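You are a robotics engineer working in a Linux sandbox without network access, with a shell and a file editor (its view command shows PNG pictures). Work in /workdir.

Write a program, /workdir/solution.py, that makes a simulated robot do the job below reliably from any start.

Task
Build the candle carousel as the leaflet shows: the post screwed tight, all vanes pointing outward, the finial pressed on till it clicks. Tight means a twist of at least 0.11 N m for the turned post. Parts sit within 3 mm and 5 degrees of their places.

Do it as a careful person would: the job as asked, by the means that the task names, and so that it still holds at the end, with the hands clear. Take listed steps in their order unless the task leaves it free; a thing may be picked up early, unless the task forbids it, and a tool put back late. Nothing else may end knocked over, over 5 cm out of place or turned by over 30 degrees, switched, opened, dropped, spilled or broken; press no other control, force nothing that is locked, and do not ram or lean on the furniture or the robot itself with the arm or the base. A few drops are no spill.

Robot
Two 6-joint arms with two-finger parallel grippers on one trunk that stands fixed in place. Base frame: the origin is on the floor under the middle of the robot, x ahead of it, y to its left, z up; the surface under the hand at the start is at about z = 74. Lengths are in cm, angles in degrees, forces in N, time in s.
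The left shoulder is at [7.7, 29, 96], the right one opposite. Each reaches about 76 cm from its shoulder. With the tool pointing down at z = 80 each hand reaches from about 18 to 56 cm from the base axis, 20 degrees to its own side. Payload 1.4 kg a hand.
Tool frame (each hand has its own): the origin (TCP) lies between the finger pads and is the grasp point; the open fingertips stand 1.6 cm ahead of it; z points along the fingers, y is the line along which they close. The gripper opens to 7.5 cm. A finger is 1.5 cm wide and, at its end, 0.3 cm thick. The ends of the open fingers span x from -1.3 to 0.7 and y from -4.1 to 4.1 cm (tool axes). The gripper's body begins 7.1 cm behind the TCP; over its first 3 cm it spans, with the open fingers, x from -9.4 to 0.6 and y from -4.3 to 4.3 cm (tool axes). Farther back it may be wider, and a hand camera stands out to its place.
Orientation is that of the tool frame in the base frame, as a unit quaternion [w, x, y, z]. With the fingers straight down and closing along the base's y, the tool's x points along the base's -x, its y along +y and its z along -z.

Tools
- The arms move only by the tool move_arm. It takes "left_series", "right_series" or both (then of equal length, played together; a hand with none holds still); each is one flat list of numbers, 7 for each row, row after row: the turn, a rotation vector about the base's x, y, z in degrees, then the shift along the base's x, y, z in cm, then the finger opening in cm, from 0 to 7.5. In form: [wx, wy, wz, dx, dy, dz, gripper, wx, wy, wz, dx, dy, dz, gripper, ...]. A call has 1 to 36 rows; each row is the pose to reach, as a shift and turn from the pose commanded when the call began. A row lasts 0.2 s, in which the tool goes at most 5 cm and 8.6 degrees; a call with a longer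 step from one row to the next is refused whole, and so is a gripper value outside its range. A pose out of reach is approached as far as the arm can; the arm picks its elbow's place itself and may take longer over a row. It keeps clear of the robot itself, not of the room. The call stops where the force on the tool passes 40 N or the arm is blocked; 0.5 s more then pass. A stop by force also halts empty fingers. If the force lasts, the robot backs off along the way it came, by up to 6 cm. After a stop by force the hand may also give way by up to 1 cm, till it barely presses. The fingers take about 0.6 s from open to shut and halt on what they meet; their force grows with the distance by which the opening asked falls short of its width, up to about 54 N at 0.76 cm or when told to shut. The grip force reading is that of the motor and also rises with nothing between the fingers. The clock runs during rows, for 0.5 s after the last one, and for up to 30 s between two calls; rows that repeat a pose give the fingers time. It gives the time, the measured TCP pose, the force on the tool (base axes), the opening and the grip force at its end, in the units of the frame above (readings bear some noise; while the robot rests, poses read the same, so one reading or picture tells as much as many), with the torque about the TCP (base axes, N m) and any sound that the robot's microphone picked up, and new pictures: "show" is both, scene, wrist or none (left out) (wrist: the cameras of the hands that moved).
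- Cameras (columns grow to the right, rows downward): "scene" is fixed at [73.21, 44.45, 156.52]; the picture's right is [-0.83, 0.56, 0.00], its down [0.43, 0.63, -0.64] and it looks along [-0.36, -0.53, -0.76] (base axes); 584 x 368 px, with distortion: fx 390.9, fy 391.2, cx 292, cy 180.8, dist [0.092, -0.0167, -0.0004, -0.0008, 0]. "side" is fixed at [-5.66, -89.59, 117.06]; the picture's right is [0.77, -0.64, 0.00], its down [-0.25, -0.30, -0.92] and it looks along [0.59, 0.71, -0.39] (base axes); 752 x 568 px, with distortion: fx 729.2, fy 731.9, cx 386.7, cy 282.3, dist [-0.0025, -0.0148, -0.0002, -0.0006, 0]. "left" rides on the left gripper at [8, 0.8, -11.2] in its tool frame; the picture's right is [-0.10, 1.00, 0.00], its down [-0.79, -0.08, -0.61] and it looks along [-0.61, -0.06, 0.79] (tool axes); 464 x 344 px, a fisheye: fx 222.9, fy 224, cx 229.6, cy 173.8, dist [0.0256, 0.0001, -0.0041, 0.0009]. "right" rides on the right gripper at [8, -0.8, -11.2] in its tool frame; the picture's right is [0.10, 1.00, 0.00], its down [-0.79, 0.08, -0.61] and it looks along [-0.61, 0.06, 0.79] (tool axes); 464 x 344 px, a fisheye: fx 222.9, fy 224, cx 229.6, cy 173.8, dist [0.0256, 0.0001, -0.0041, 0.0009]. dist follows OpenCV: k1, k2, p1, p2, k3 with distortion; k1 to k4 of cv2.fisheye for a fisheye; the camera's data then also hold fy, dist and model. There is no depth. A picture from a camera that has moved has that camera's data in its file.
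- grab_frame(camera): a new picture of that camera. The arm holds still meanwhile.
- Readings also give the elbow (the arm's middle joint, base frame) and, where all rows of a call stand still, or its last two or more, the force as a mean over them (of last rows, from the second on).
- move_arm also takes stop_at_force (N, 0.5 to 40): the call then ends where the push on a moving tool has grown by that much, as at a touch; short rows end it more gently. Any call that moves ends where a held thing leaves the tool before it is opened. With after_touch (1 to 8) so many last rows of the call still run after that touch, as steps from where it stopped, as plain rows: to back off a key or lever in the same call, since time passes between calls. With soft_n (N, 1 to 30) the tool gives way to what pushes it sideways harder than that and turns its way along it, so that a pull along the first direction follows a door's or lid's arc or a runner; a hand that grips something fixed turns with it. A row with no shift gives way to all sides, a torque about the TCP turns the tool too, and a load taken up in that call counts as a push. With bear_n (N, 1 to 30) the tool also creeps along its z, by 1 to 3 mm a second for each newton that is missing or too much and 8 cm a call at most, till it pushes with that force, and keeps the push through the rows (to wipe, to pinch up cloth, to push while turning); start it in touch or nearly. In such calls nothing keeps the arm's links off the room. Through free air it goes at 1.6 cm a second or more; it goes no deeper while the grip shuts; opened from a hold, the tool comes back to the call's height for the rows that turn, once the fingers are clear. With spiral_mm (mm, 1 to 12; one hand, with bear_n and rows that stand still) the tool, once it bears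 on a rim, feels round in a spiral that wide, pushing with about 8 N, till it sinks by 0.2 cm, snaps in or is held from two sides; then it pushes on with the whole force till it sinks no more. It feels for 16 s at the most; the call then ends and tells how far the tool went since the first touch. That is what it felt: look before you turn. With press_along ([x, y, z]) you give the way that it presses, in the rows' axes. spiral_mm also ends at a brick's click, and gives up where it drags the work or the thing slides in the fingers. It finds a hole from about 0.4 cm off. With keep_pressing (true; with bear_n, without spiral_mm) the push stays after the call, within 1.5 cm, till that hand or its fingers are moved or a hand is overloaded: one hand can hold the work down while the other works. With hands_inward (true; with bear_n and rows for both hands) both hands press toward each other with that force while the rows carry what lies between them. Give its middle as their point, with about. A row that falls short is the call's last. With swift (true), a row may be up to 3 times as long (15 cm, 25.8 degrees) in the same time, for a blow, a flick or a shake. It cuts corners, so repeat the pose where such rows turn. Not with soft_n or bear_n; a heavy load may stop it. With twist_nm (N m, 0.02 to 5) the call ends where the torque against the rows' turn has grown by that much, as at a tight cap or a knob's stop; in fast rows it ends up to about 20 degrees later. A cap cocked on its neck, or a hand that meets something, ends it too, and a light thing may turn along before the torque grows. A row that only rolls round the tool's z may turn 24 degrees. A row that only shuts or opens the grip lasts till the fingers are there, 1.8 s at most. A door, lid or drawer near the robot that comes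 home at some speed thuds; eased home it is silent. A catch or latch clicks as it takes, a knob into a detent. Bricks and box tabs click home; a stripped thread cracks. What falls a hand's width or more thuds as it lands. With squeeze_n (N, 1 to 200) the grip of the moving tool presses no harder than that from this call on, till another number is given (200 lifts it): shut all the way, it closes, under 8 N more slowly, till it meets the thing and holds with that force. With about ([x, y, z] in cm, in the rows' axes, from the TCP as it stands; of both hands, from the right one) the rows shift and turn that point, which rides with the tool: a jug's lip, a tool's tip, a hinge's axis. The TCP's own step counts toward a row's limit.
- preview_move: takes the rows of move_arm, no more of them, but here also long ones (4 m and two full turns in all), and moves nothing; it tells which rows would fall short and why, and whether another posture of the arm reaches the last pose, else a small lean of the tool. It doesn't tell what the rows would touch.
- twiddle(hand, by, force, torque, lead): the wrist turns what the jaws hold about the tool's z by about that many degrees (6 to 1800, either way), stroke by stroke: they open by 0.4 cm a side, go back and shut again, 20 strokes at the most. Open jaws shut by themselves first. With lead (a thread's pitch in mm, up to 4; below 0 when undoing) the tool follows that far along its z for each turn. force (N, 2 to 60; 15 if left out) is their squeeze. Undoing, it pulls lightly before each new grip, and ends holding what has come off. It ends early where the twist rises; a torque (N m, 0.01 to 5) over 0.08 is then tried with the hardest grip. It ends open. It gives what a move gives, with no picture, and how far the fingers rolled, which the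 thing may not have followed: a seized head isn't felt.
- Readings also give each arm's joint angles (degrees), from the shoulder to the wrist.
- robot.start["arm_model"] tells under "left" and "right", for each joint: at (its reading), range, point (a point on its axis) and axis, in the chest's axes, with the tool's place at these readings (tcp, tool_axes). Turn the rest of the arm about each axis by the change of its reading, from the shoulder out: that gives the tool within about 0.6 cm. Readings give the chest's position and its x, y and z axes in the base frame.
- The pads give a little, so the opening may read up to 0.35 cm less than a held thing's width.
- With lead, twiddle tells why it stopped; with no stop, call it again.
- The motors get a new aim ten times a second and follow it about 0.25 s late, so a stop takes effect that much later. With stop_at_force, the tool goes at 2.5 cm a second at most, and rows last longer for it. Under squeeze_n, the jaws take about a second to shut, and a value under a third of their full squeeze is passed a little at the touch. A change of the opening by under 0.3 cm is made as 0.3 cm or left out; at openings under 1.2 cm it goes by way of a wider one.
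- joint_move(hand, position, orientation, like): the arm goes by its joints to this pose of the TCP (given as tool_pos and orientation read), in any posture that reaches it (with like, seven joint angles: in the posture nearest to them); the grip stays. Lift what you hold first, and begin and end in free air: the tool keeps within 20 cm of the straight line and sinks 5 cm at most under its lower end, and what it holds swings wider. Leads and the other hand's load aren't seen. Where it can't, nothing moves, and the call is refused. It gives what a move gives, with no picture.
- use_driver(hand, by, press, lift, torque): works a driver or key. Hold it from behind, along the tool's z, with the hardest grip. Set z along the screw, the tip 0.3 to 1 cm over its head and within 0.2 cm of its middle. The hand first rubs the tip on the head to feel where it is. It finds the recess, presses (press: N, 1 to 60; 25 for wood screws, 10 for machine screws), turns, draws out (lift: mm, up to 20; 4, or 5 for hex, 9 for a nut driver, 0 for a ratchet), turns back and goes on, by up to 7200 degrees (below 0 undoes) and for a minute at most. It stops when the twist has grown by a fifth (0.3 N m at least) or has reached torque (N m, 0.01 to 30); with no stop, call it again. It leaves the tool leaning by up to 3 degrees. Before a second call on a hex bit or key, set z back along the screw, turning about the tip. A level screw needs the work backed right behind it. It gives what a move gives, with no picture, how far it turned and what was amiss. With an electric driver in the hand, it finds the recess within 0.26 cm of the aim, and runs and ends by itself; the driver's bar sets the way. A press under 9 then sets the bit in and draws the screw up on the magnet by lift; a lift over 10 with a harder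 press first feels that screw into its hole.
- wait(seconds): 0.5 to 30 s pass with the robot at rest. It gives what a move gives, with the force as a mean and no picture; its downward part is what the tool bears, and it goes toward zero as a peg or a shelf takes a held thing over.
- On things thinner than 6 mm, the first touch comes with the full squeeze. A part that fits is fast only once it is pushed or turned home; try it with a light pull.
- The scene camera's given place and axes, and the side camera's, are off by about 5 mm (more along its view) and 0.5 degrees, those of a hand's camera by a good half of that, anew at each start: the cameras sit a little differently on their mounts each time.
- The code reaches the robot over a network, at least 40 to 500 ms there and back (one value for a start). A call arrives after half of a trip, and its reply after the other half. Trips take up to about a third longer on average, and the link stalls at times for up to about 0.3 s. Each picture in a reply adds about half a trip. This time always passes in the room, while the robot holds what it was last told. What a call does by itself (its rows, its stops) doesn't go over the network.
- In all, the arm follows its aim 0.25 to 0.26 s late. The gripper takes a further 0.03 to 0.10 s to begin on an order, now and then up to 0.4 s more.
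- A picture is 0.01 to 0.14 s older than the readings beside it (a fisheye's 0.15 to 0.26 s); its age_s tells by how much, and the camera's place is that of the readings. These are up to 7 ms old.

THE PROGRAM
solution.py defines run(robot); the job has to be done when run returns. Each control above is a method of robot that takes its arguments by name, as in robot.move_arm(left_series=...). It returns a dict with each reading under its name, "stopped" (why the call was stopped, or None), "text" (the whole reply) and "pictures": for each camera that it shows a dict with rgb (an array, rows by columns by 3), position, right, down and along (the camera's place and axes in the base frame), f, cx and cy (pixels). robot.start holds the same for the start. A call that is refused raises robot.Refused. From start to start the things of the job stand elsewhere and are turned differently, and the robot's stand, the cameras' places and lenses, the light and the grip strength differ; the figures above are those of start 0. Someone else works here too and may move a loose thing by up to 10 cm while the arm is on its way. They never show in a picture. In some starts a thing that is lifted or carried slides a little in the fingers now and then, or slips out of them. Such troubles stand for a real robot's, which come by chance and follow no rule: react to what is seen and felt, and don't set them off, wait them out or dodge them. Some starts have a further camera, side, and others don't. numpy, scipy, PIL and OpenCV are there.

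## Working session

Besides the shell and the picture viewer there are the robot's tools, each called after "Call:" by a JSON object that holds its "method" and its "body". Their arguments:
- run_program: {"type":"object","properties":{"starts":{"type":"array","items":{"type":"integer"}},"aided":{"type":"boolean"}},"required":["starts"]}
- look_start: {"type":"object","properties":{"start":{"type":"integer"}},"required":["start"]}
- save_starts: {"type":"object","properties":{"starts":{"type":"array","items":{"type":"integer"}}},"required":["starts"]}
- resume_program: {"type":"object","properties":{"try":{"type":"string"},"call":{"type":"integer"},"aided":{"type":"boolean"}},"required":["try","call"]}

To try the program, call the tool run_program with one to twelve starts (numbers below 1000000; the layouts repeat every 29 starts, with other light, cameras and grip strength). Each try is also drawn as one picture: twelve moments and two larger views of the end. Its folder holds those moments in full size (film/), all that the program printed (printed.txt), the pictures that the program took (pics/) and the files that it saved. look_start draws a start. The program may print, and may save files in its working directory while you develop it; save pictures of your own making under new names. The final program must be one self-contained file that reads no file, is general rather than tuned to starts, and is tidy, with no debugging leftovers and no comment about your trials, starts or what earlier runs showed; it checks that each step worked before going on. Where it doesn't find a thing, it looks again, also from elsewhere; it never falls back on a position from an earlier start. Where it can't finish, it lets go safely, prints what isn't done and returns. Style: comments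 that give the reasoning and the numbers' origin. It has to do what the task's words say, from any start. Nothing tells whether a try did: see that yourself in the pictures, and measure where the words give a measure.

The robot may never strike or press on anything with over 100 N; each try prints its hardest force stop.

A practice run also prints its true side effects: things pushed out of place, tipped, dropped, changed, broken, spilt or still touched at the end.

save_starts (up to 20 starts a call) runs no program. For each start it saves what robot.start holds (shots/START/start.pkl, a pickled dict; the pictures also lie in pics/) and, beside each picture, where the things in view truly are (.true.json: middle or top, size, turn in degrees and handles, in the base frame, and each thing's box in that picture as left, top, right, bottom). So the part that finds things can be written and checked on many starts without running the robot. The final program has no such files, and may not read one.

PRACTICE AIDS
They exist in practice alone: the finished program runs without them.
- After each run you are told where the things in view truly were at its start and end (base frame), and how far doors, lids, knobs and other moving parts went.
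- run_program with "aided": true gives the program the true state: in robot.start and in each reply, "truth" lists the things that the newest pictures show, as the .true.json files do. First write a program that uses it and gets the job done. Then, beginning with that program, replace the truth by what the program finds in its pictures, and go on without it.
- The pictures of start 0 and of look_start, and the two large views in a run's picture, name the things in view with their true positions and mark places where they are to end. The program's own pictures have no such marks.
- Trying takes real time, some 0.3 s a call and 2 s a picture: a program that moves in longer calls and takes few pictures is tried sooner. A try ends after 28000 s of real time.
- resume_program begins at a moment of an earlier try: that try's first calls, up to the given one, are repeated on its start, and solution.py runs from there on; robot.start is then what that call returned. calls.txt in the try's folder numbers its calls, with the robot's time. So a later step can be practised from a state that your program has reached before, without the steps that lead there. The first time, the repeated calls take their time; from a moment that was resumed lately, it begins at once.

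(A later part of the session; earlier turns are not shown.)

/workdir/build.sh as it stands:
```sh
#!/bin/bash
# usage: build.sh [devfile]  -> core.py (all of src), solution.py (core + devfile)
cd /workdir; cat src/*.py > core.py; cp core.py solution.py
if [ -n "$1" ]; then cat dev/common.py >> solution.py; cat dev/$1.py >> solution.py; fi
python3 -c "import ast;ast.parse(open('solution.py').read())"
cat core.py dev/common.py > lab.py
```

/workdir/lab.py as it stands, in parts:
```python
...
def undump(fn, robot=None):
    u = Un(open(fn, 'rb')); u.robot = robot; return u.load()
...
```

```bash
cd /workdir && cat > dev/replay116.py <<'E'
def run(robot):
    c = undump('/workdir/runs/042_start116/f981.pkl')
    def show(tag):
        for cam in ('scene', 'side', 'left', 'right'):
            try: r = robot.grab_frame(camera=cam)
            except Exception as e: continue
            cv2.imwrite(f'p_{tag}_{cam}.png', r['pictures'][cam]['rgb'][..., ::-1])
            if cam == 'scene':
                T = r['truth']; T = T if isinstance(T, list) else T.get('things', T)
                print(tag, [({k: v for k, v in t.items() if k in ('middle', 'turn', 'turned', 'turn_deg')}) for t in T if 'vane' in str(t.get('name', t))])
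    show('974')
    for n, k, kw, r in c.log:
        if k == 'move_arm' and 975 <= n <= 979:
            q = robot.move_arm(**kw); print(n, q['right_tool_pos'], r['right_tool_pos'], q.get('heard'), r.get('heard'))
            show(str(n))
E
./build.sh replay116; head -c 600 runs/042_start116/truth.json
```

```text
[{"name": "round carousel base", "centre": [35.7, -6.1, 75.5], "size": [19.1, 19.1, 3.1], "yaw": 3.0, "tilt": 0, "foot_top_z": [74.0, 77.1]}, {"name": "brass candle socket", "centre": [30.3, -1.3, 76.3], "size": [3.8, 3.8, 3.3], "yaw": 134.0, "tilt": 0, "foot_top_z": [74.7, 78.0]}, {"name": "small red taper", "centre": [30.3, -1.3, 79.6], "size": [1.4, 1.4, 6.8], "yaw": -132.0, "tilt": 0, "foot_top_z": [76.2, 83.0]}, {"name": "brass candle socket", "centre": [30.9, -11.4, 76.3], "size": [3.8, 3.8, 3.3], "yaw": -120.0, "tilt": 0, "foot_top_z": [74.7, 78.0]}, {"name": "small red taper", "centre"
```

Call:
{"method": "resume_program", "body": {"try": "042_start116", "call": 974, "aided": true}}

```text
start 116: the program ran to its end; ended at 2079 s after 29 calls; force stops 0; side effects: none; picture: runs/043_start116/film.png
truly, at the start (base frame, cm): round carousel base middle [52.4, -12.8, 75.5], turned -4.0 degrees; brass candle socket middle [62.7, 5.5, 75.6], turned 167.0 degrees; small red taper middle [45.4, 28.8, 78.0], turned -90.0 degrees; brass candle socket middle [30.1, -2.5, 75.6], turned 57.0 degrees; small red taper middle [45.4, 21.6, 78.0], turned -90.0 degrees; brass candle socket middle [40.7, 13.4, 75.6], turned -101.0 degrees; small red taper middle [45.4, 14.4, 78.0], turned -90.0 degrees; brass candle socket middle [30.1, -10.2, 75.6], turned 79.0 degrees; small red taper middle [45.4, 7.2, 78.0], turned -90.0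 degrees; vane hub middle [53.3, -29.1, 76.4], turned -92.0 degrees; wooden vane middle [34.6, -17.0, 75.3], turned 81.0 degrees; wooden vane middle [33.6, -53.1, 75.8], turned -33.0 degrees; wooden vane middle [45.7, -45.8, 75.3], turned 100.0 degrees; wooden vane middle [29.6, -32.0, 75.3], turned -76.0 degrees; wooden vane middle [58.4, -42.2, 75.3], turned -62.0 degrees; wooden vane middle [54.3, -58.1, 75.3], turned 164.0 degrees
truly, at the end (base frame, cm): round carousel base middle [35.7, -6.1, 75.5], turned 3.0 degrees; brass candle socket middle [30.3, -1.3, 76.3], turned 134.0 degrees; small red taper middle [30.4, -1.2, 79.6], turned -132.0 degrees; brass candle socket middle [30.9, -11.4, 76.3], turned -121.0 degrees; small red taper middle [40.5, -0.7, 79.6], turned -147.0 degrees; brass candle socket middle [40.5, -0.7, 76.3], turned -89.0 degrees; small red taper middle [30.9, -11.4, 79.6], turned 48.0 degrees; brass candle socket middle [41.1, -10.8, 76.3], turned 106.0 degrees; small red taper middle [41.1, -10.8, 79.6], turned -108.0 degrees; vane hub middle [35.7, -6.0, 92.4], turned 112.0 degrees; wooden vane middle [31.4, -11.5, 92.1], turned -128.0 degrees; wooden vane middle [33.0, 0.4, 92.1], turned 112.0 degrees; wooden vane middle [28.8, -5.1, 92.1], turned 172.0 degrees; wooden vane middle [39.9, -0.6, 92.1], turned 52.0 degrees; wooden vane middle [38.2, -12.5, 92.1], turned -68.0 degrees; wooden vane middle [42.5, -7.0, 92.1], turned -8.0 degrees
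974 [{}, {}, {}, {}, {}, {}, {}]
975 [38.45, -7.43, 94.47] [38.41, -7.44, 94.37] None None
975 [{}, {}, {}, {}, {}, {}, {}]
976 [38.58, -7.86, 94.04] [38.59, -7.75, 94.05] None None
976 [{}, {}, {}, {}, {}, {}, {}]
977 [38.59, -7.85, 94.09] [38.56, -7.71, 94.14] None None
977 [{}, {}, {}, {}, {}, {}, {}]
978 [38.52, -7.79, 94.18] [38.43, -7.75, 94.11] None None
978 [{}, {}, {}, {}, {}, {}, {}]
979 [38.15, -10.83, 95.81] [38.13, -10.89, 95.86] None None
979 [{}, {}, {}, {}, {}, {}, {}]
```

```bash
cd /workdir && ls runs/043_start116; python3 - <<'E'
import cv2,numpy as np
d='/workdir/runs/043_start116/'
row1=[];row2=[];row3=[]
for t in ('974','976','978','979'):
    s=cv2.imread(d+f'p_{t}_side.png'); c=cv2.imread(d+f'p_{t}_scene.png'); r=cv2.imread(d+f'p_{t}_right.png')
    g=lambda im:(255*(im/255.)**.6).astype(np.uint8)
    row1.append(g(cv2.resize(s[100:320,290:560],(464,378),interpolation=cv2.INTER_CUBIC)))
    row2.append(g(cv2.resize(c[60:260,160:430],(464,344),interpolation=cv2.INTER_CUBIC)))
    row3.append(g(cv2.resize(r,(464,344))))
cv2.imwrite('/workdir/v/a.png',np.vstack([np.hstack(row1),np.hstack(row2),np.hstack(row3)]))
E
```

```text
calls.txt
film
film.png
p_974_left.png
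p_974_right.png
p_974_scene.png
p_974_side.png
p_975_left.png
p_975_right.png
p_975_scene.png
p_975_side.png
p_976_left.png
p_976_right.png
p_976_scene.png
p_976_side.png
p_977_left.png
p_977_right.png
p_977_scene.png
p_977_side.png
p_978_left.png
p_978_right.png
p_978_scene.png
p_978_side.png
p_979_left.png
p_979_right.png
p_979_scene.png
p_979_side.png
pics
printed.txt
solution.py
```

View /workdir/v/a.png

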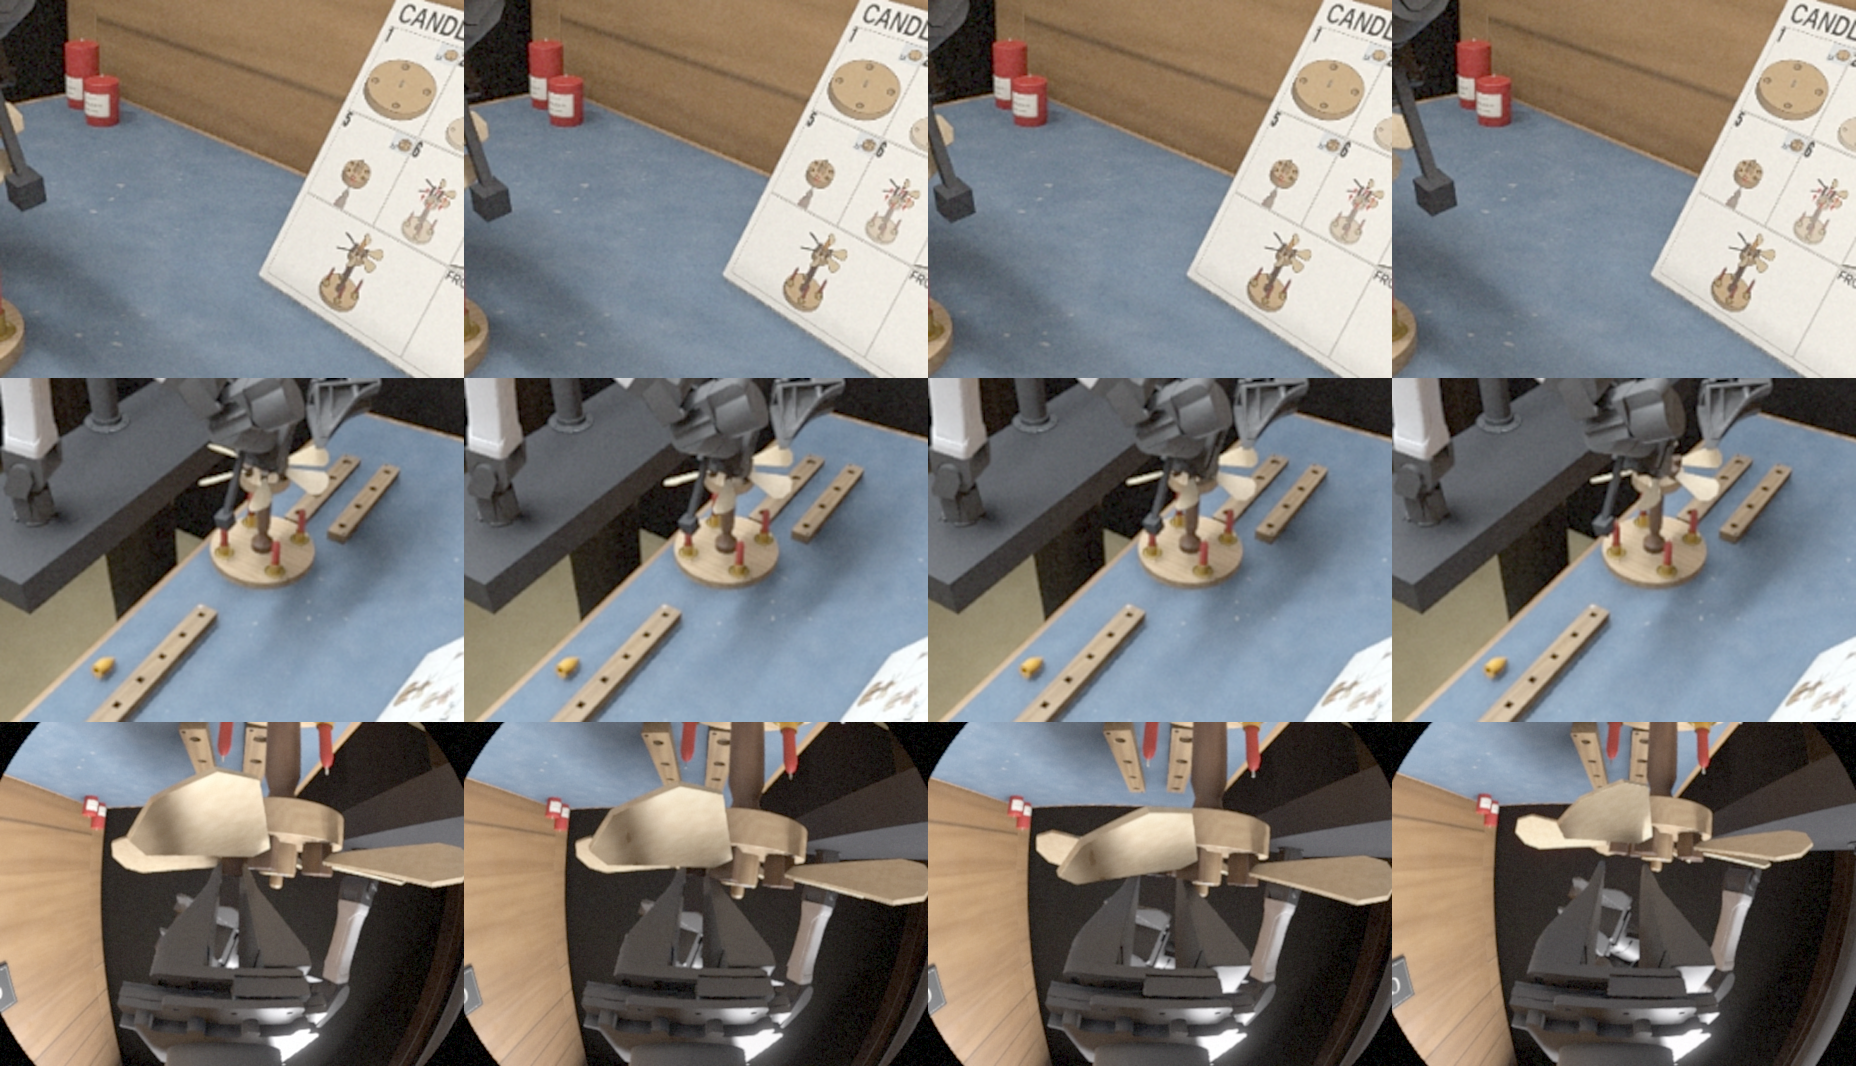

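```bash
cd /workdir && cat src/75_grasps.py; grep -n "VANE\|PEG\|BLADE\|DROOP\|HUB_" src/40_shapes.py | head -40
```

```text
# ---------------------------------------------------------------------------------------------
# Ways to hold each part: tool poses in the part's frame.
# ---------------------------------------------------------------------------------------------

FINGERTIP = FINGER[0][0]
ROUND = turn(Z, np.arange(0, 360, 15))


class Grasps:
    """For each grasp: the tool's pose, the width between the pads, how much wider the fingers open
    for it, what speaks against it, and whether the part can be fitted in it or only moved."""

    def __init__(self, rows, squeeze, turns=ROUND):
        self.poses, self.width, self.slack, self.cost, self.fits = (np.array(column) for column in zip(*rows))
        self.squeeze, self.turns = squeeze, turns
        self.opening = self.width + self.slack

    def opening_for(self, which, slew):
        """Askew, the part is wider, and the fingers' own width of some 2 cm adds to that."""
        slew, blade = np.radians(abs(slew)), self.width[which] < 0.3
        return np.minimum((self.opening[which] + 2.4 * blade * (slew > 0)) / np.cos(slew) + 2 * np.tan(slew), 7.5)


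def slewed(tools, degrees):
    """Tool poses turned about the pads: so that they close level, and then about the upright."""
    if not degrees:
        return tools
    pads, closing = shift(*np.moveaxis((tools @ shift(z=1))[..., :3, 3], -1, 0)), tools[..., :3, 1]
    level = unit(np.cross(UP, closing)) * (90 - angle(closing, UP))[..., None]
    level = motion(np.c_[level.reshape(-1, 3), 0 * level.reshape(-1, 3)]).reshape(tools.shape)
    return pads @ turn(Z, degrees) @ level @ inverse(pads) @ tools


def pinch(point, closing, approach, past):
    """The tool's pose with its fingertips so far past a point."""
    return frame(np.cross(closing, approach), approach, np.array(point, float)) @ shift(z=past - FINGERTIP)


def on_axis(pitch, past, height=0.0, floor=None):
    """A grasp of something round, leaning from its axis; with a floor, just above that."""
    T = pinch(height * UP, np.eye(3)[Y], turn(Y, pitch)[:3, :3] @ -UP, past)
    if floor is None:
        return T
    tips = moved(T, FINGER_POINTS[:, :3])
    return shift(z=floor - tips[np.abs(tips[:, 0]) < 4.2, 2].min()) @ T


def grasps_of(kind, rows, squeeze, turns=ROUND):
    """The rows, less those in which the hand would run into another piece of the same part."""
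    solids = SHAPES[kind].solids
    rows = [row for row in rows if solids.clearance(carried(row[0], hand_spheres(row[1] + 0.3))) > -0.4]
    return Grasps(rows, squeeze, turns)


def lying(pitch, height, radius):
    """A grasp of something thin, as deep as the bench allows when it lies on that."""
    pitch_cos, pitch_sin = np.abs(turn(Y, pitch)[0, ::2][:2])
    return on_axis(pitch, min((radius - 0.2 - 0.7 * pitch_cos) / pitch_sin, 0.3), height)


def vane_grasps():
    """Its block is held by either pair of sides. Lying, it offers only the pair across the blade's
    root, where the fingertips must stop at the blade. To move it, its ends or its blade will do,
    and close by a rack its peg, the top of its block or the edge of its blade."""
    rows, shape = [], SHAPES["vane"]
    face = box((0,), np.linspace(-0.55, 0.55, 8), np.linspace(0.05, 1.67, 12))
    block, blade = Solids.around(shape.clouds[0]), Solids.around(shape.clouds[2])
    wheel = Solids.join([SHAPES["hub"].solids] + [shape.solids.at(T) for T in HUB_HOLES[1:]]).at(inverse(HUB_HOLES[0]))

    def fits(T, opening):       # whether it could go in as the last one, between five others
        return wheel.clearance(carried(T @ shift(z=[0, -1, -2]), hand_spheres(opening))).min() > 0.1

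    for sign in (1, -1):
        closing = sign * np.eye(3)
        for pitch in range(-45, 46, 15):
            T = pinch((-0.1, 0, 1.05), closing[Y], turn(Y, pitch)[:3, :3] @ -UP, 0.45)
            if blade.clearance(carried(T, hand_spheres(1.2))) > 0:
                rows.append((T, 1.18, 1.2, 0.002 * abs(pitch), fits(T, 2.4)))
            if abs(pitch) < 45:
                rows.append((shift(z=0.45) @ T, 1.18, 1.2, 2.0, False))
        for lean in range(-100, 101, 20):
            T = pinch((0, 0, -1.0), closing[X], turn(X, lean)[:3, :3] @ UP, 0.3)
            if block.clearance(carried(T, hand_spheres(0.94))) > 0.1:
                rows.append((T, 0.94, 1.4, 2.0, False))
        for edge, lean in product((1, -1), (-40, -15, 15, 40)):
            T = BLADE @ pinch((6.4, 1.4 * edge, 0), closing[Z], -edge * turn(Z, lean)[:3, 1], 0.25)
            rows.append((T, 0.2, 1.4, 2.5, False))
        for lean in range(10, 81, 10):
            tries = []
            for across, past in zip(*grid(np.arange(-0.6, 0.7, 0.1), np.arange(-0.9, 0.5, 0.05))):
                T = pinch((0, 0, 0.83), closing[X], turn(X, lean)[:3, :3] @ -UP, past) @ shift(x=across)
                x, _, z = moved(inverse(T), face).T
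                covered = (z < FINGERTIP) & (x < FINGER_FRONT) & (x > -0.7 - 0.85 * (FINGERTIP - z))
                if hand_solids(2.0).clearance(carried(inverse(T), spheres(BLADE_ROOT))) > 0.1:
                    tries.append((covered.mean(), T))
            covered, T = max(tries, key=lambda pair: pair[0])
            rows.append((T, 1.38, 1.1, 1.5 - 3 * covered, fits(T, 2.5)))
        for lean in range(0, 360, 15):
            T = pinch((0, 0, 0.15), closing[Z], turn(Z, lean)[:3, :3] @ np.eye(3)[Y], 0.25)
            rows.append((T, 3.15, 1.6, 0.6, False))
        for lean in range(0, 360, 20):
            T = BLADE @ pinch((5.2, 0, 0), closing[Z], turn(Z, lean)[:3, :3] @ np.eye(3)[Y], 0.3)
            if np.cos(np.radians(lean + 90)) < 0.8:
                rows.append((T, 0.2, 1.4, 1.2, False))
    return grasps_of("vane", rows, 30, np.eye(4)[None])


BLADE_ROOT = moved(BLADE, box((1.05, 1.2), np.linspace(-0.75, 0.75, 9), (-0.1, 0.1)))
PITCHES = (0, 12, -12, 24, -24, 34, -34, 43, -43, 50, -50, 56, -56)
STEEP = tuple(sign * pitch for pitch in range(30, 151, 10) for sign in (1, -1))
FLAT = tuple(sign * pitch for pitch in (40, 46, 52, 128, 134, 140) for sign in (1, -1))     # to reach far
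GRASPS = {
    "base": grasps_of("base", [(on_axis(p, 0.5, floor=BASE_TOP + 0.15), 0.46, 1.8, abs(p) / 60, True)
                               for p in PITCHES], 200),
    # An overturned hub offers only its rim.
    "hub": grasps_of("hub", [(on_axis(p, 0.9, floor=HUB_TOP + 0.25), 2.38, 1.8, abs(p) / 90, True) for p in PITCHES]
                  + [(pinch((3.2, 0, HUB_TOP / 2), sign * UP, turn(Z, 180 + lean)[:3, 0], 0.6),
                      HUB_TOP, 1.6, 2.0, False) for lean in (0, 30, -30, 55, -55) for sign in (1, -1)], 60),
    # Upright, the hand's camera judges the height worst, so the fingers keep farthest from the dish.
    "socket": grasps_of("socket", [(on_axis(p, 0.9, floor=1.9 - (p / 95) ** 2), 1.78, 1.6, abs(p) / 90, True)
                                   for p in PITCHES]
                     + [(on_axis(p, 0.5, 2.5), 1.78, 1.6, 1.5, abs(p) < 75) for p in STEEP if 55 < abs(p) < 95]
                     + [(on_axis(p, 0.25, 2.85), 1.8, 1.6, 1.8, False) for p in (49, -49, 52, -52, 55, -55)]
                     + [(on_axis(p, 0.5, 1.25), 3.4, 1.7, 2.5, False) for p in STEEP if abs(p) > 45], 35),
    "taper": grasps_of("taper", [(on_axis(p, 1.3, 4.4), 1.36, 1.6, abs(p) / 90, True) for p in PITCHES]
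                    + [(lying(p, 4.0, 0.68), 1.36, 1.6, 1.5, abs(p) < 75) for p in STEEP], 25),
    # The post is screwed on from above, with the palm just clear of its pin.
    "post": grasps_of("post", [(on_axis(0, FINGERTIP, 11.5), 2.6, 1.6, 0, True)]
                   + [(on_axis(p, 0.8, h), 2.62, 1.8, abs(h - 7) / 8, False) for p in STEEP for h in (6, 8, 10)]
                   + [(on_axis(p, 0.6, 0.8), 4.18, 1.6, 1.6, False) for p in FLAT]
                   + [(on_axis(p, 0.3, 12.8), 2.1, 1.6, 1.6, False) for p in FLAT], 200),
    "finial": grasps_of("finial", [(on_axis(p, 0.6, 1.2), 2.24, 1.6, abs(p) / 90, abs(p) < 85)
                                   for p in (0, 15, -15) + STEEP], 200),
    "vane": vane_grasps(),
}
# The hub is spun by the pin on its top, lightly, so that the pads slip before the carousel lifts.
PIN_GRASPS = Grasps([(on_axis(p, 0.5, floor=HUB_BOSS + 0.33), 0.76, 2.0, abs(p) / 90, False) for p in PITCHES], 10)
87:HUB_TOP, HUB_BOSS, HUB_PIN, PEG = 1.8, 3.9, 4.75, 1.43
90:HUB_HOLES = turn(Z, 60 * np.arange(6)) @ shift(3.1, 0, HUB_TOP)
91:DROOP = shift(z=0.1) @ turn(Y, 2.7)     # how a vane rests in its hole
93:BLADE = shift(z=0.83) @ turn(X, 31.5)
94:BLADE_OUTLINE = [(0.69, -0.52), (6.58, -2.07), (7.77, -1.48), (8.27, 0), (7.77, 1.48), (6.58, 2.07), (0.69, 0.52)]
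98:VANE_RACK_HOLES = shift(10.8, -28.8 + 5.2 * (np.arange(6) - 2.5), 2.1)
115:    return shape.square_holes(VANE_RACK_HOLES, 0.54).round_holes(SOCKET_RACK_HOLES, 1.02).done()
123:    "hub": Shape().turned((0, 0), (4.2, 0), (4.2, HUB_TOP), (1.19, HUB_TOP), (1.19, HUB_BOSS), (0.38, HUB_BOSS),
124:                          (0.38, HUB_PIN), (0, HUB_PIN)).square_holes(HUB_HOLES, 0.54).done(),
127:    "vane": Shape().block(0.69, 0.59, 0, 1.72).block(0.47, 0.47, -PEG, 0).prism(BLADE_OUTLINE, -0.1, 0.1, BLADE).done(),
```

```bash
cd /workdir && cat src/80_hands.py
```

```text
# ---------------------------------------------------------------------------------------------
# Handling: choosing grasps, picking parts up and putting them down.
# ---------------------------------------------------------------------------------------------

BACK_OFF, LIFT = 3.5, 3.0       # cm from which a hand comes to a part, and a part to its place
ABSENT = 0.33                   # a thing that is there shows 0.6 to 0.9 of its edges; chance gives 0.2
EMPTY = 0.07                    # the fingers' gap with nothing between; a vane's blade reads 0.13
ANYWHERE = ()                   # in place of the poses in which to put a part down
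HOP = 2.5                       # what speaks against putting a part down on the way (see rate)


def below(share, limit):
    return share is not None and share < limit


class Lost(Failed):
    """A part is not where it was thought to be."""

    def __init__(self, part):
        super().__init__(f"the {part.kind} is not where it was")
        self.part = part


class Blocked(Failed):
    """No hand can get at a part."""

    def __init__(self, part):
        super().__init__(f"no way was found to take the {part.kind}")
        self.part = part


class Hands(Survey):
    site = None     # where the carousel is built

    # ----- planning -----

    def wheel(self):
        """The vanes in the hub. Plans for the next one leave them out, as they can be spun aside."""
        return [t for t in self.parts if t.kind == "vane" and t.host]

    def wheel_to_come(self, part):
        """The space that the vanes will fill by the time that this part is wanted."""
        clouds = [drum(11.8, 17.2, 19.8) + self.site] * (part.kind in ("vane", "finial"))
        return Solids.around(*clouds)

    def rate(self, arm, poses, grasps, which, scene, rise=LIFT, slew=0):
        """What speaks against holding a part at each of its poses (..., 4, 4) in each of the grasps:
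        joints near their ends and little room. Infinite where the hand can't get there and away."""
        tools = slewed(poses[..., None, :, :] @ grasps.poses[which], slew)
        shape, tools = tools.shape[:-2], tools.reshape(-1, 4, 4)
        opening = np.broadcast_to(grasps.opening_for(which, slew), shape).ravel()
        cost, k = np.zeros(len(tools)), np.arange(len(tools))
        for up, back, least, weight in ((0, 0, 0.08, 0.1), (0, BACK_OFF, 0.4, 0.2), (rise, 0, 0.2, 0.2),
                                        (rise / 2, 0, 0.08, 0.05), (0, BACK_OFF / 2, 0.08, 0.05)):
            joints = arm.solve(shift(z=up) @ tools[k] @ shift(z=-back))
            spare = spare_range(joints)
            k, joints, spare = k[spare > 0], joints[spare > 0], spare[spare > 0]
            room = self.room(arm, joints, scene, opening[k]) if len(k) else spare
            cost[k] += 0.9 / (spare + 2) + weight / np.maximum(room, least)
            k = k[room > least]
        # A hand that leans over to the other's side is in the way of that one's camera.
        out, across = np.full(len(tools), np.inf), -arm.side * (tools[:, 1, :3] @ [-4.4, 0, -12])
        out[k] = (cost + 0.04 * np.maximum(across + 3, 0))[k]
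        return out.reshape(shape)

    def free_spots(self, part, scene, spacing):
        """Points on the bench top, and how much room there is round each. The edges are given a wide
        berth: what is nudged over one is gone for good."""
        points = self.bench_points(spacing, 0.0)
        local = moved(inverse(self.bench.pose), points)
        return points, np.min([scene.clearance(spheres(points + UP)[:, None], 12), local[:, 0] - 1.5,
                               BENCH_HALF_WIDTH - 4 - np.abs(local[:, 1]),
                               norm(points - self.site) - (12 if part.kind != "base" else -np.inf)], 0)

    def rests(self, part, scene):
        """Poses in which the part could be put down, each in all the turns that look the same."""
        ways = [] if part.kind == "vane" else [ROUND]
        if part.kind in LIES:
            flips = turn(Z, [0] if part.kind == "vane" else [0, 180])
            yaws = turn(Z, np.arange(0, 360, 20) + self.random.uniform(0, 20))
            ways += [yaw @ LIES[part.kind] @ flips for yaw in yaws]
        elif part.tilt > 45:
            ways += [yaw @ tipped @ ROUND for yaw in ROUND[::3] for tipped in TIPPED.get(part.kind, ())]
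        points, free = self.free_spots(part, scene, 1.5)
        nearest, out = KDTree(points[:, :2]), []
        for way in ways:
            middle = moved(way[0], part.shape.middle[None])[0] * (1, 1, 0)
            off, k = nearest.query(points[:, None, :2] + (moved(way[0], part.shape.marks[:16]) - middle)[:, :2])
            slack = (free[k] - off).min(1) - 1.2
            for arm in self.arms:       # with room round it, and about 39 cm out, where the hand is most nimble
                worth = np.minimum(slack, 3) - np.abs(norm(points[:, :2] - (6, 30 * arm.side)) - 39) / 4
                worth = np.where(slack > 0, worth + self.random.uniform(0, part.tries, len(points)), -np.inf)
                for _ in range(5 if way is ROUND else 3):
                    if worth.max() > -6:
                        spot = points[np.argmax(worth)]
                        out.append(shift(*(spot - middle)) @ way)
                        worth[norm(points - spot) < 8] = -np.inf
        if not out:
            raise Failed(f"there is no free spot for the {part.kind}")
        return out

    def neighbours(self, part, without=()):
        """The other loose parts. They are known less well than the racks, and a touch would move them."""
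        return Solids.join(t.solids() for t in self.parts if t is not part and t not in without and not t.host)

    def picks(self, part, slew=0, without=(), more=()):
        """What speaks against each arm's taking the part, in each of its turns, in each grasp."""
        grasps, scene = GRASPS[part.kind], Solids.join([self.obstacles(but=[part] * (not slew) + list(without)), *more])
        poses, every = part.pose @ grasps.turns, slice(None)
        hands = carried(slewed(poses[:, None] @ grasps.poses, slew), hand_spheres(grasps.opening_for(every, slew)))
        crowding = 1.5 * (1 - self.neighbours(part, without).clearance(hands, 1))
        return grasps.cost + crowding + [self.rate(arm, poses, grasps, every, scene, LIFT, slew) for arm in self.arms]

    def choose(self, part, seats, rise, clear_site=False):
        """How to go on with a loose part: how to take it (see pick), and where to put it down first
        (None if it can go straight to a seat)."""
        grasps, scene = GRASPS[part.kind], self.obstacles(but=[part])
        every, fitting = np.arange(len(grasps.cost)), np.flatnonzero(grasps.fits)
        if part.kind not in ("vane", "base", "hub") and part.tilt > 3:     # so that the pads can close level
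            part.pose, part.anchor = frame(-UP, part.pose[:3, 2], part.pose[:3, 3]), None
        if part.anchor is None:     # nothing lies in the bench top, whatever a far look said
            part.pose = shift(z=max(-self.bench.height_of(part), 0)) @ part.pose
        picks = self.picks(part)
        finish = np.full((2, len(every)), np.inf)
        at_seat = self.obstacles(but=[part] + self.wheel()) if part.kind == "vane" else scene
        finish[:, fitting] = [self.rate(arm, seats, grasps, fitting, at_seat, rise).min(0) for arm in self.arms]
        onward, spot = finish + (np.inf if clear_site else 0), np.full(finish.shape, -1)
        if (picks.min(1) + onward).min() > (HOP + 3 if part.kind != "base" else 99):
            rests = self.rests(part, scene)
            first = np.cumsum([0] + [len(r) for r in rests[:-1]])
            crowded = Solids.join([scene, self.neighbours(part).grown(0.7)]
                                  + [self.wheel_to_come(part)] * (clear_site or bool(self.wheel())))
            at = np.array([np.minimum.reduceat(self.rate(arm, np.concatenate(rests), grasps, every, crowded), first)
                           for arm in self.arms])
            later = finish if np.isfinite(finish).any() else np.where(grasps.fits, 0, np.inf)[None]
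            for _ in range(3):      # the least still to come from each rest, over up to three more picks
                rest_cost = (at + grasps.cost + later[:, None]).min((0, 2)) + HOP
                via = at + rest_cost[:, None]
                later = np.minimum(later, via.min(1))
            spot = np.where(via.min(1) < onward, via.argmin(1), -1)
            onward = np.minimum(onward, via.min(1))
        # A far part that lies crosswise is taken askew, which only does for moving it.
        askew = ((0,), (15, -15), (30, -30), (45, -45))[:1 if part.tilt < 20 or part.kind == "base" else 4]
        # If no grasp leads anywhere, even with its neighbours moved, it is let fall in the open.
        for anyhow, slews in product((False, True)[:1 + (part.tries > 0 and part.kind != "base")], askew):
            if slews[0]:
                onward, spot = via.min(1), via.argmin(1)
            total = np.array([self.picks(part, slew) if slew else picks for slew in slews])
            total += 0 if anyhow else onward[:, None]
            total += self.random.uniform(0, 1.5 * part.tries, total.shape)      # after a failure, try another way
            if np.isfinite(total.min()):
                s, a, k, g = np.unravel_index(np.argmin(total), total.shape)
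                rest = ANYWHERE if anyhow else None if spot[a, g] < 0 else rests[spot[a, g]]
                return (self.arms[a], g, grasps.turns[k], slews[s]), rest
        raise Blocked(part)

    # ----- looking closely -----

    def match(self, views, doubts, reaches, guesses=()):
        """Fit the things in doubts, and the cameras, to the views. Returns for each thing how well the
        pictures bear it out, or None if they show too little of it."""
        marks = [t for t in self.things() if t not in doubts and (t.in_hand is None or t in [v.arm.held for v in views])
                 and min(norm(t.middle - v.pose[:3, 3]) for v in views) < 30 + t.shape.size]

        def state():
            return [(v, "slip", v.slip) for v in views] + [(t, name, getattr(t, name)) for t in self.parts
                                                           for name in ("pose", "seat", "in_hand", "anchor")]

        def fitted(start, doubts, reaches):
            for entry in start:
                setattr(*entry)
            adjust(views, doubts, self.things(), reaches, marks)
            scene = Solids.join(t.solids() for t in self.things())
            shares = {t: support(views, t, scene) for t in doubts}
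            worth = sum(share * min(count, 60) for share, count in shares.values())
            return worth, {t: share if count > 12 else None for t, (share, count) in shares.items()}, state()

        before = state()
        worth, shares, after = fitted(before, doubts, reaches)
        worst = min(doubts, key=lambda t: 1 if shares[t] is None else shares[t])
        if below(shares[worst], 0.8 if worst.rocks else 0.55):      # it may have moved beyond the fit's reach
            cameras = [(v, "slip", v.slip) for v in views]      # or it went astray while these were still off
            fitted(before, doubts, ())
            loose, changes = {**doubts, worst: worst.doubt}, [cameras, *worst.other_guesses(), *guesses]
            best = max((fitted(before + change, loose, (9, 6, 3, 2)) for change in changes), key=lambda fit: fit[0])
            trace("guessed", worst.kind, round(shares[worst], 2), round(worth), round(best[0]))
            # A held part would also gain by merely showing more of itself from behind the fingers.
            if best[0] > worth + 5 and (worst.in_hand is None or not below(best[1][worst], shares[worst] + 0.08)):
                worth, shares, after = best
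        fitted(after, doubts, ())
        for hub in doubts:      # a bare hub looks much the same however it has spun, but for its holes
            if hub.kind == "hub" and hub.host and not any(t.host is hub for t in self.parts) and shares[hub]:
                turn_to_holes(views, hub)
                if support(views, hub, Solids.join(t.solids() for t in self.things()))[0] > shares[hub] + 0.02:
                    trace("HOLES", numbers(inverse(hub.host.pose @ hub.seat) @ hub.pose))
                    hub.seat, hub.anchor = inverse(hub.host.pose) @ hub.pose, None
                carry_along(self.parts)
        return shares

    def look(self, arms, doubts, reaches=(7, 5, 3, 2), guesses=()):
        """Take a picture with each of these hands, match it, and correct the hand's place by it."""
        self.views = [self.snap(arm) for arm in arms]
        shares = self.match(self.views, doubts, reaches, guesses)
        for view in self.views:
            view.arm.fix = motion(numbers(view.pose @ inverse(view.model) @ view.fix))     # kept a true rotation
        return shares

    def expect(self, arms, doubts, reaches=(7, 5, 3, 2), guesses=()):
        """Look, and raise Lost for a thing that plainly isn't there."""
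        before = {t: (t.pose, t.seat) for t in doubts}
        shares = self.look(arms, doubts, reaches, guesses)
        trace("look", " ".join(f"{t.kind} {shares[t] and round(shares[t], 2)} {np.round(t.pose[:3, 3] - before[t][0][:3, 3], 2)}" for t in doubts))
        for t, share in shares.items():
            if below(share, ABSENT):
                shot(self, t, 6)
                t.pose, t.seat = before[t]
                carry_along(self.parts)
                raise Lost(t)
        return shares

    # ----- picking and placing -----

    def set_grip(self, arm, opening, **options):
        arm.grip = float(np.clip(opening, 0, 7.5))
        for _ in range(2):
            with suppress(Stopped):     # as when the pads slip off an edge; the opening will tell
                return self.send(arm, np.array([arm.aim] * 3), **options)

    def shut(self, arm, squeeze):
        """Under a set squeeze the jaws take a second, which is two such calls."""
        for _ in range(2):
            self.set_grip(arm, 0, squeeze_n=squeeze)

    def reach(self, arm, T, opening=None, but=()):
        """Bring the tool to a pose by a free way, with the other arm out of it."""
        arm.fix = np.eye(4)
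        if opening is not None:
            arm.grip = arm.gap = opening
        goal = arm.solve(T)
        if spare_range(goal) < -3:
            raise Failed(f"the {arm.name} arm can't reach that far")
        other = self.other(arm)
        if other.held is None and other.solids().clearance(arm.spheres(goal), 9) < 8:
            self.rest(other)
        if not self.travel(arm, goal, but):
            self.rest(other)
            if not self.travel(arm, goal, but):
                raise Failed(f"the {arm.name} arm has no free way")

    def retreat(self, arm, way):
        """Shift the tool by this, or by as much of it as the arm's range allows."""
        for share in (1, 0.75, 0.5, 0.25):
            if spare_range(arm.solve(shift(*share * way) @ arm.pose)) > -4:
                return self.glide(arm, shift(*share * way) @ arm.pose)

    def close_on(self, arm, tool, squeeze, width):
        """Shut the fingers at this tool pose. Tells whether they hold something of that width; the
        pads give by up to 0.35 cm under the hardest grip."""
        self.glide(arm, tool, 0.3)
        self.trim(arm, tool, FINGERTIP * UP, (2, 2, 2, 0.13, 0.13, 0.11), 3)
        self.shut(arm, squeeze)
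        trace("closed", arm.gap, numbers(inverse(tool) @ arm.pose))
        return arm.gap > EMPTY and (-0.4 if squeeze > 100 else -0.25) < arm.gap - width < 0.25

    def pick(self, part, arm, grasp, twist, slew):
        grasps = GRASPS[part.kind]
        hold, opening = twist @ grasps.poses[grasp], grasps.opening_for(grasp, slew)
        planned = slewed(part.pose @ hold, slew)

        def tool():
            """It follows the part as that is seen better, but not so far that the plan no longer holds."""
            T = slewed(part.pose @ hold, slew)
            joints = arm.solve(T[None])
            if (spare_range(joints)[0] < -5 or norm(numbers(inverse(planned) @ T)[:3]) > 20
                    or self.room(arm, joints, self.obstacles(but=[part]), opening)[0] < -0.35):
                raise Failed(f"the {part.kind} lies otherwise than it seemed")
            return T

        trace("pick", part.kind, arm.name, grasp, slew, np.round(part.middle, 1), round(angle((part.pose @ hold)[:3, 2], -UP)))
        self.reach(arm, planned @ shift(z=-BACK_OFF), opening)
        self.expect([arm], {part: part.doubt / 2})
        self.glide(arm, tool() @ shift(z=-1.2))
        with suppress(Lost):        # in the hand's shade too little of it may show; the fingers will tell
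            self.expect([arm], {part: part.doubt / 4}, (4, 3, 2))
        if not self.close_on(arm, tool(), grasps.squeeze, grasps.width[grasp]):
            self.let_go(arm, max(opening, arm.gap + 1.5))
            raise Lost(part)
        # The pads square the part up and centre it; in their plane it stays where it lay.
        slid = numbers(inverse(arm.pose) @ slewed(part.pose @ hold, slew)) * (0, 1, 0, 1, 0, 1)
        arm.held, arm.grasp, arm.grasp_spoilt = part, grasp, False
        if part.kind not in ("base", "hub"):    # it has no holes round it, so its turn may be counted from the grasp
            hold = grasps.poses[grasp]
        part.in_hand = part.anchor = motion(slid) @ inverse(hold)
        askew = [inverse(slewed(arm.pose, left)) @ arm.pose @ part.in_hand
                 for left in np.linspace(0, slew, 1 + abs(slew) // 8)[1:]]
        self.retreat(arm, LIFT * UP)
        self.expect([arm], {part: CARRIED}, guesses=[[(part, "in_hand", T), (part, "anchor", T)] for T in askew])

    def let_go(self, arm, opening):
        """Open and draw back along the fingers."""
        if arm.held is not None:
            arm.held.in_hand = arm.held.anchor = None
            arm.held = None
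        self.set_grip(arm, opening)
        self.retreat(arm, -BACK_OFF * arm.pose[:3, 2])

    def best_of(self, arm, poses, rise):
        """That one of the held part's possible poses which suits the arm best, as it now holds it."""
        part, grasps = arm.held, GRASPS[arm.held.kind]
        as_held = Grasps([(inverse(part.in_hand), grasps.width[arm.grasp], grasps.slack[arm.grasp], 0, True)], 0)
        scene = self.obstacles(but=[part])
        cost = self.rate(arm, poses, as_held, [0], scene, rise)[:, 0]
        if not np.isfinite(cost.min()):     # it sits a little otherwise than planned
            joints = arm.solve(poses @ as_held.poses[0])
            cost = np.where(spare_range(joints) > -3, 0, np.inf)
            cost[cost == 0] = -self.room(arm, joints[cost == 0], scene, as_held.opening[0])
            if cost.min() > 0.15:
                raise Failed(f"the {part.kind} can't be brought to its place as it is held")
        return int(np.argmin(cost))

    def landing(self, arm, poses):
        """The best of these poses on the bench, and how far over it the part must be let go for the
        fingers to keep clear."""
        for drop in (0, 0.35):
            with suppress(Failed):
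                return poses[self.best_of(arm, shift(z=drop) @ poses, LIFT)], drop
        return poses[self.best_of(arm, shift(z=0.8) @ poses, LIFT)], 0.8

    def anywhere(self, arm):
        """Poses to get rid of the held part: as it would stand or lie, or else as it is held, to topple as it will."""
        part, scene = arm.held, self.obstacles(but=[arm.held])
        for upright in (True, False)[part.kind == "vane":]:
            with suppress(Failed):
                poses = np.concatenate([T for T in self.rests(part, scene) if T[0, 2, 2] > 0.99 or not upright])
                self.landing(arm, poses)
                return poses
        lowest = min(*moved(part.pose, part.shape.points)[:, 2], *carried(arm.pose, hand_spheres(arm.gap))[:, 2])
        spots, free = self.free_spots(part, scene, 4.0)
        spots = spots[free > min(part.shape.size + 4, free.max() - 1)]
        return (shift(*spots.T)[:, None] @ ROUND @ shift(*-part.middle[:2], -lowest) @ part.pose).reshape(-1, 4, 4)

    def put_down(self, arm, poses=ANYWHERE):
        part = arm.held
        if poses is ANYWHERE:
            arm.grasp_spoilt, poses = True, self.anywhere(arm)
        pose, drop = self.landing(arm, poses)
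        trace("put", part.kind, np.round(pose[:3, 3], 1), round(angle(pose[:3, 2], UP)), drop)
        self.reach(arm, shift(z=LIFT) @ pose @ inverse(part.in_hand))
        try:
            self.expect([arm], {part: CARRIED})
        except Lost:
            if not arm.grasp_spoilt:
                raise
            drop = 0.8      # however it sits between the fingers, it has to be got rid of
        self.glide(arm, shift(z=drop + 0.7) @ pose @ inverse(part.in_hand))
        self.glide(arm, shift(z=drop - 0.25) @ pose @ inverse(part.in_hand), 0.25, learn=False)
        trace("down", numbers(inverse(pose) @ part.pose))
        self.glide(arm, arm.pose, learn=False)      # or the hand would plunge as it opens
        yaw = numbers(part.pose @ inverse(pose))[2]
        part.pose = shift(*(part.pose - pose)[:2, 3]) @ shift(*pose[:3, 3]) @ turn(Z, yaw) @ shift(*-pose[:3, 3]) @ pose
        self.let_go(arm, max(GRASPS[part.kind].opening[arm.grasp], arm.gap + 1.1))
        self.expect([arm], {part: STANDING * (1 if part.tilt < 1 else (30, 30, 1, 1, 1, 5))}, (12, 7, 4, 2))

    def move_aside(self, part, seats):
        """Put a part down at a free spot, from which it is easy to take it to one of the seats."""
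        self.current = part
        take, rest = self.choose(part, seats, LIFT, clear_site=True)
        self.pick(part, *take)
        self.put_down(take[0], rest)

    def fetch(self, part, seats, rise, make_ready=None):
        """Get the part into a hand in a grasp that can take it to one of the seats. Returns the arm.
        make_ready(arm, grasp) is called while both hands are still free."""
        for arm in self.arms:
            if arm.held is part:
                return arm
            if arm.held is not None:
                self.put_down(arm)
        for _ in range(5):
            take, rest = self.choose(part, seats, rise)
            if rest is None and make_ready:
                make_ready(*take[:2])
            self.pick(part, *take)
            if rest is None:
                return take[0]
            self.put_down(take[0], rest)
        raise Failed(f"the {part.kind} could not be turned the right way")
```

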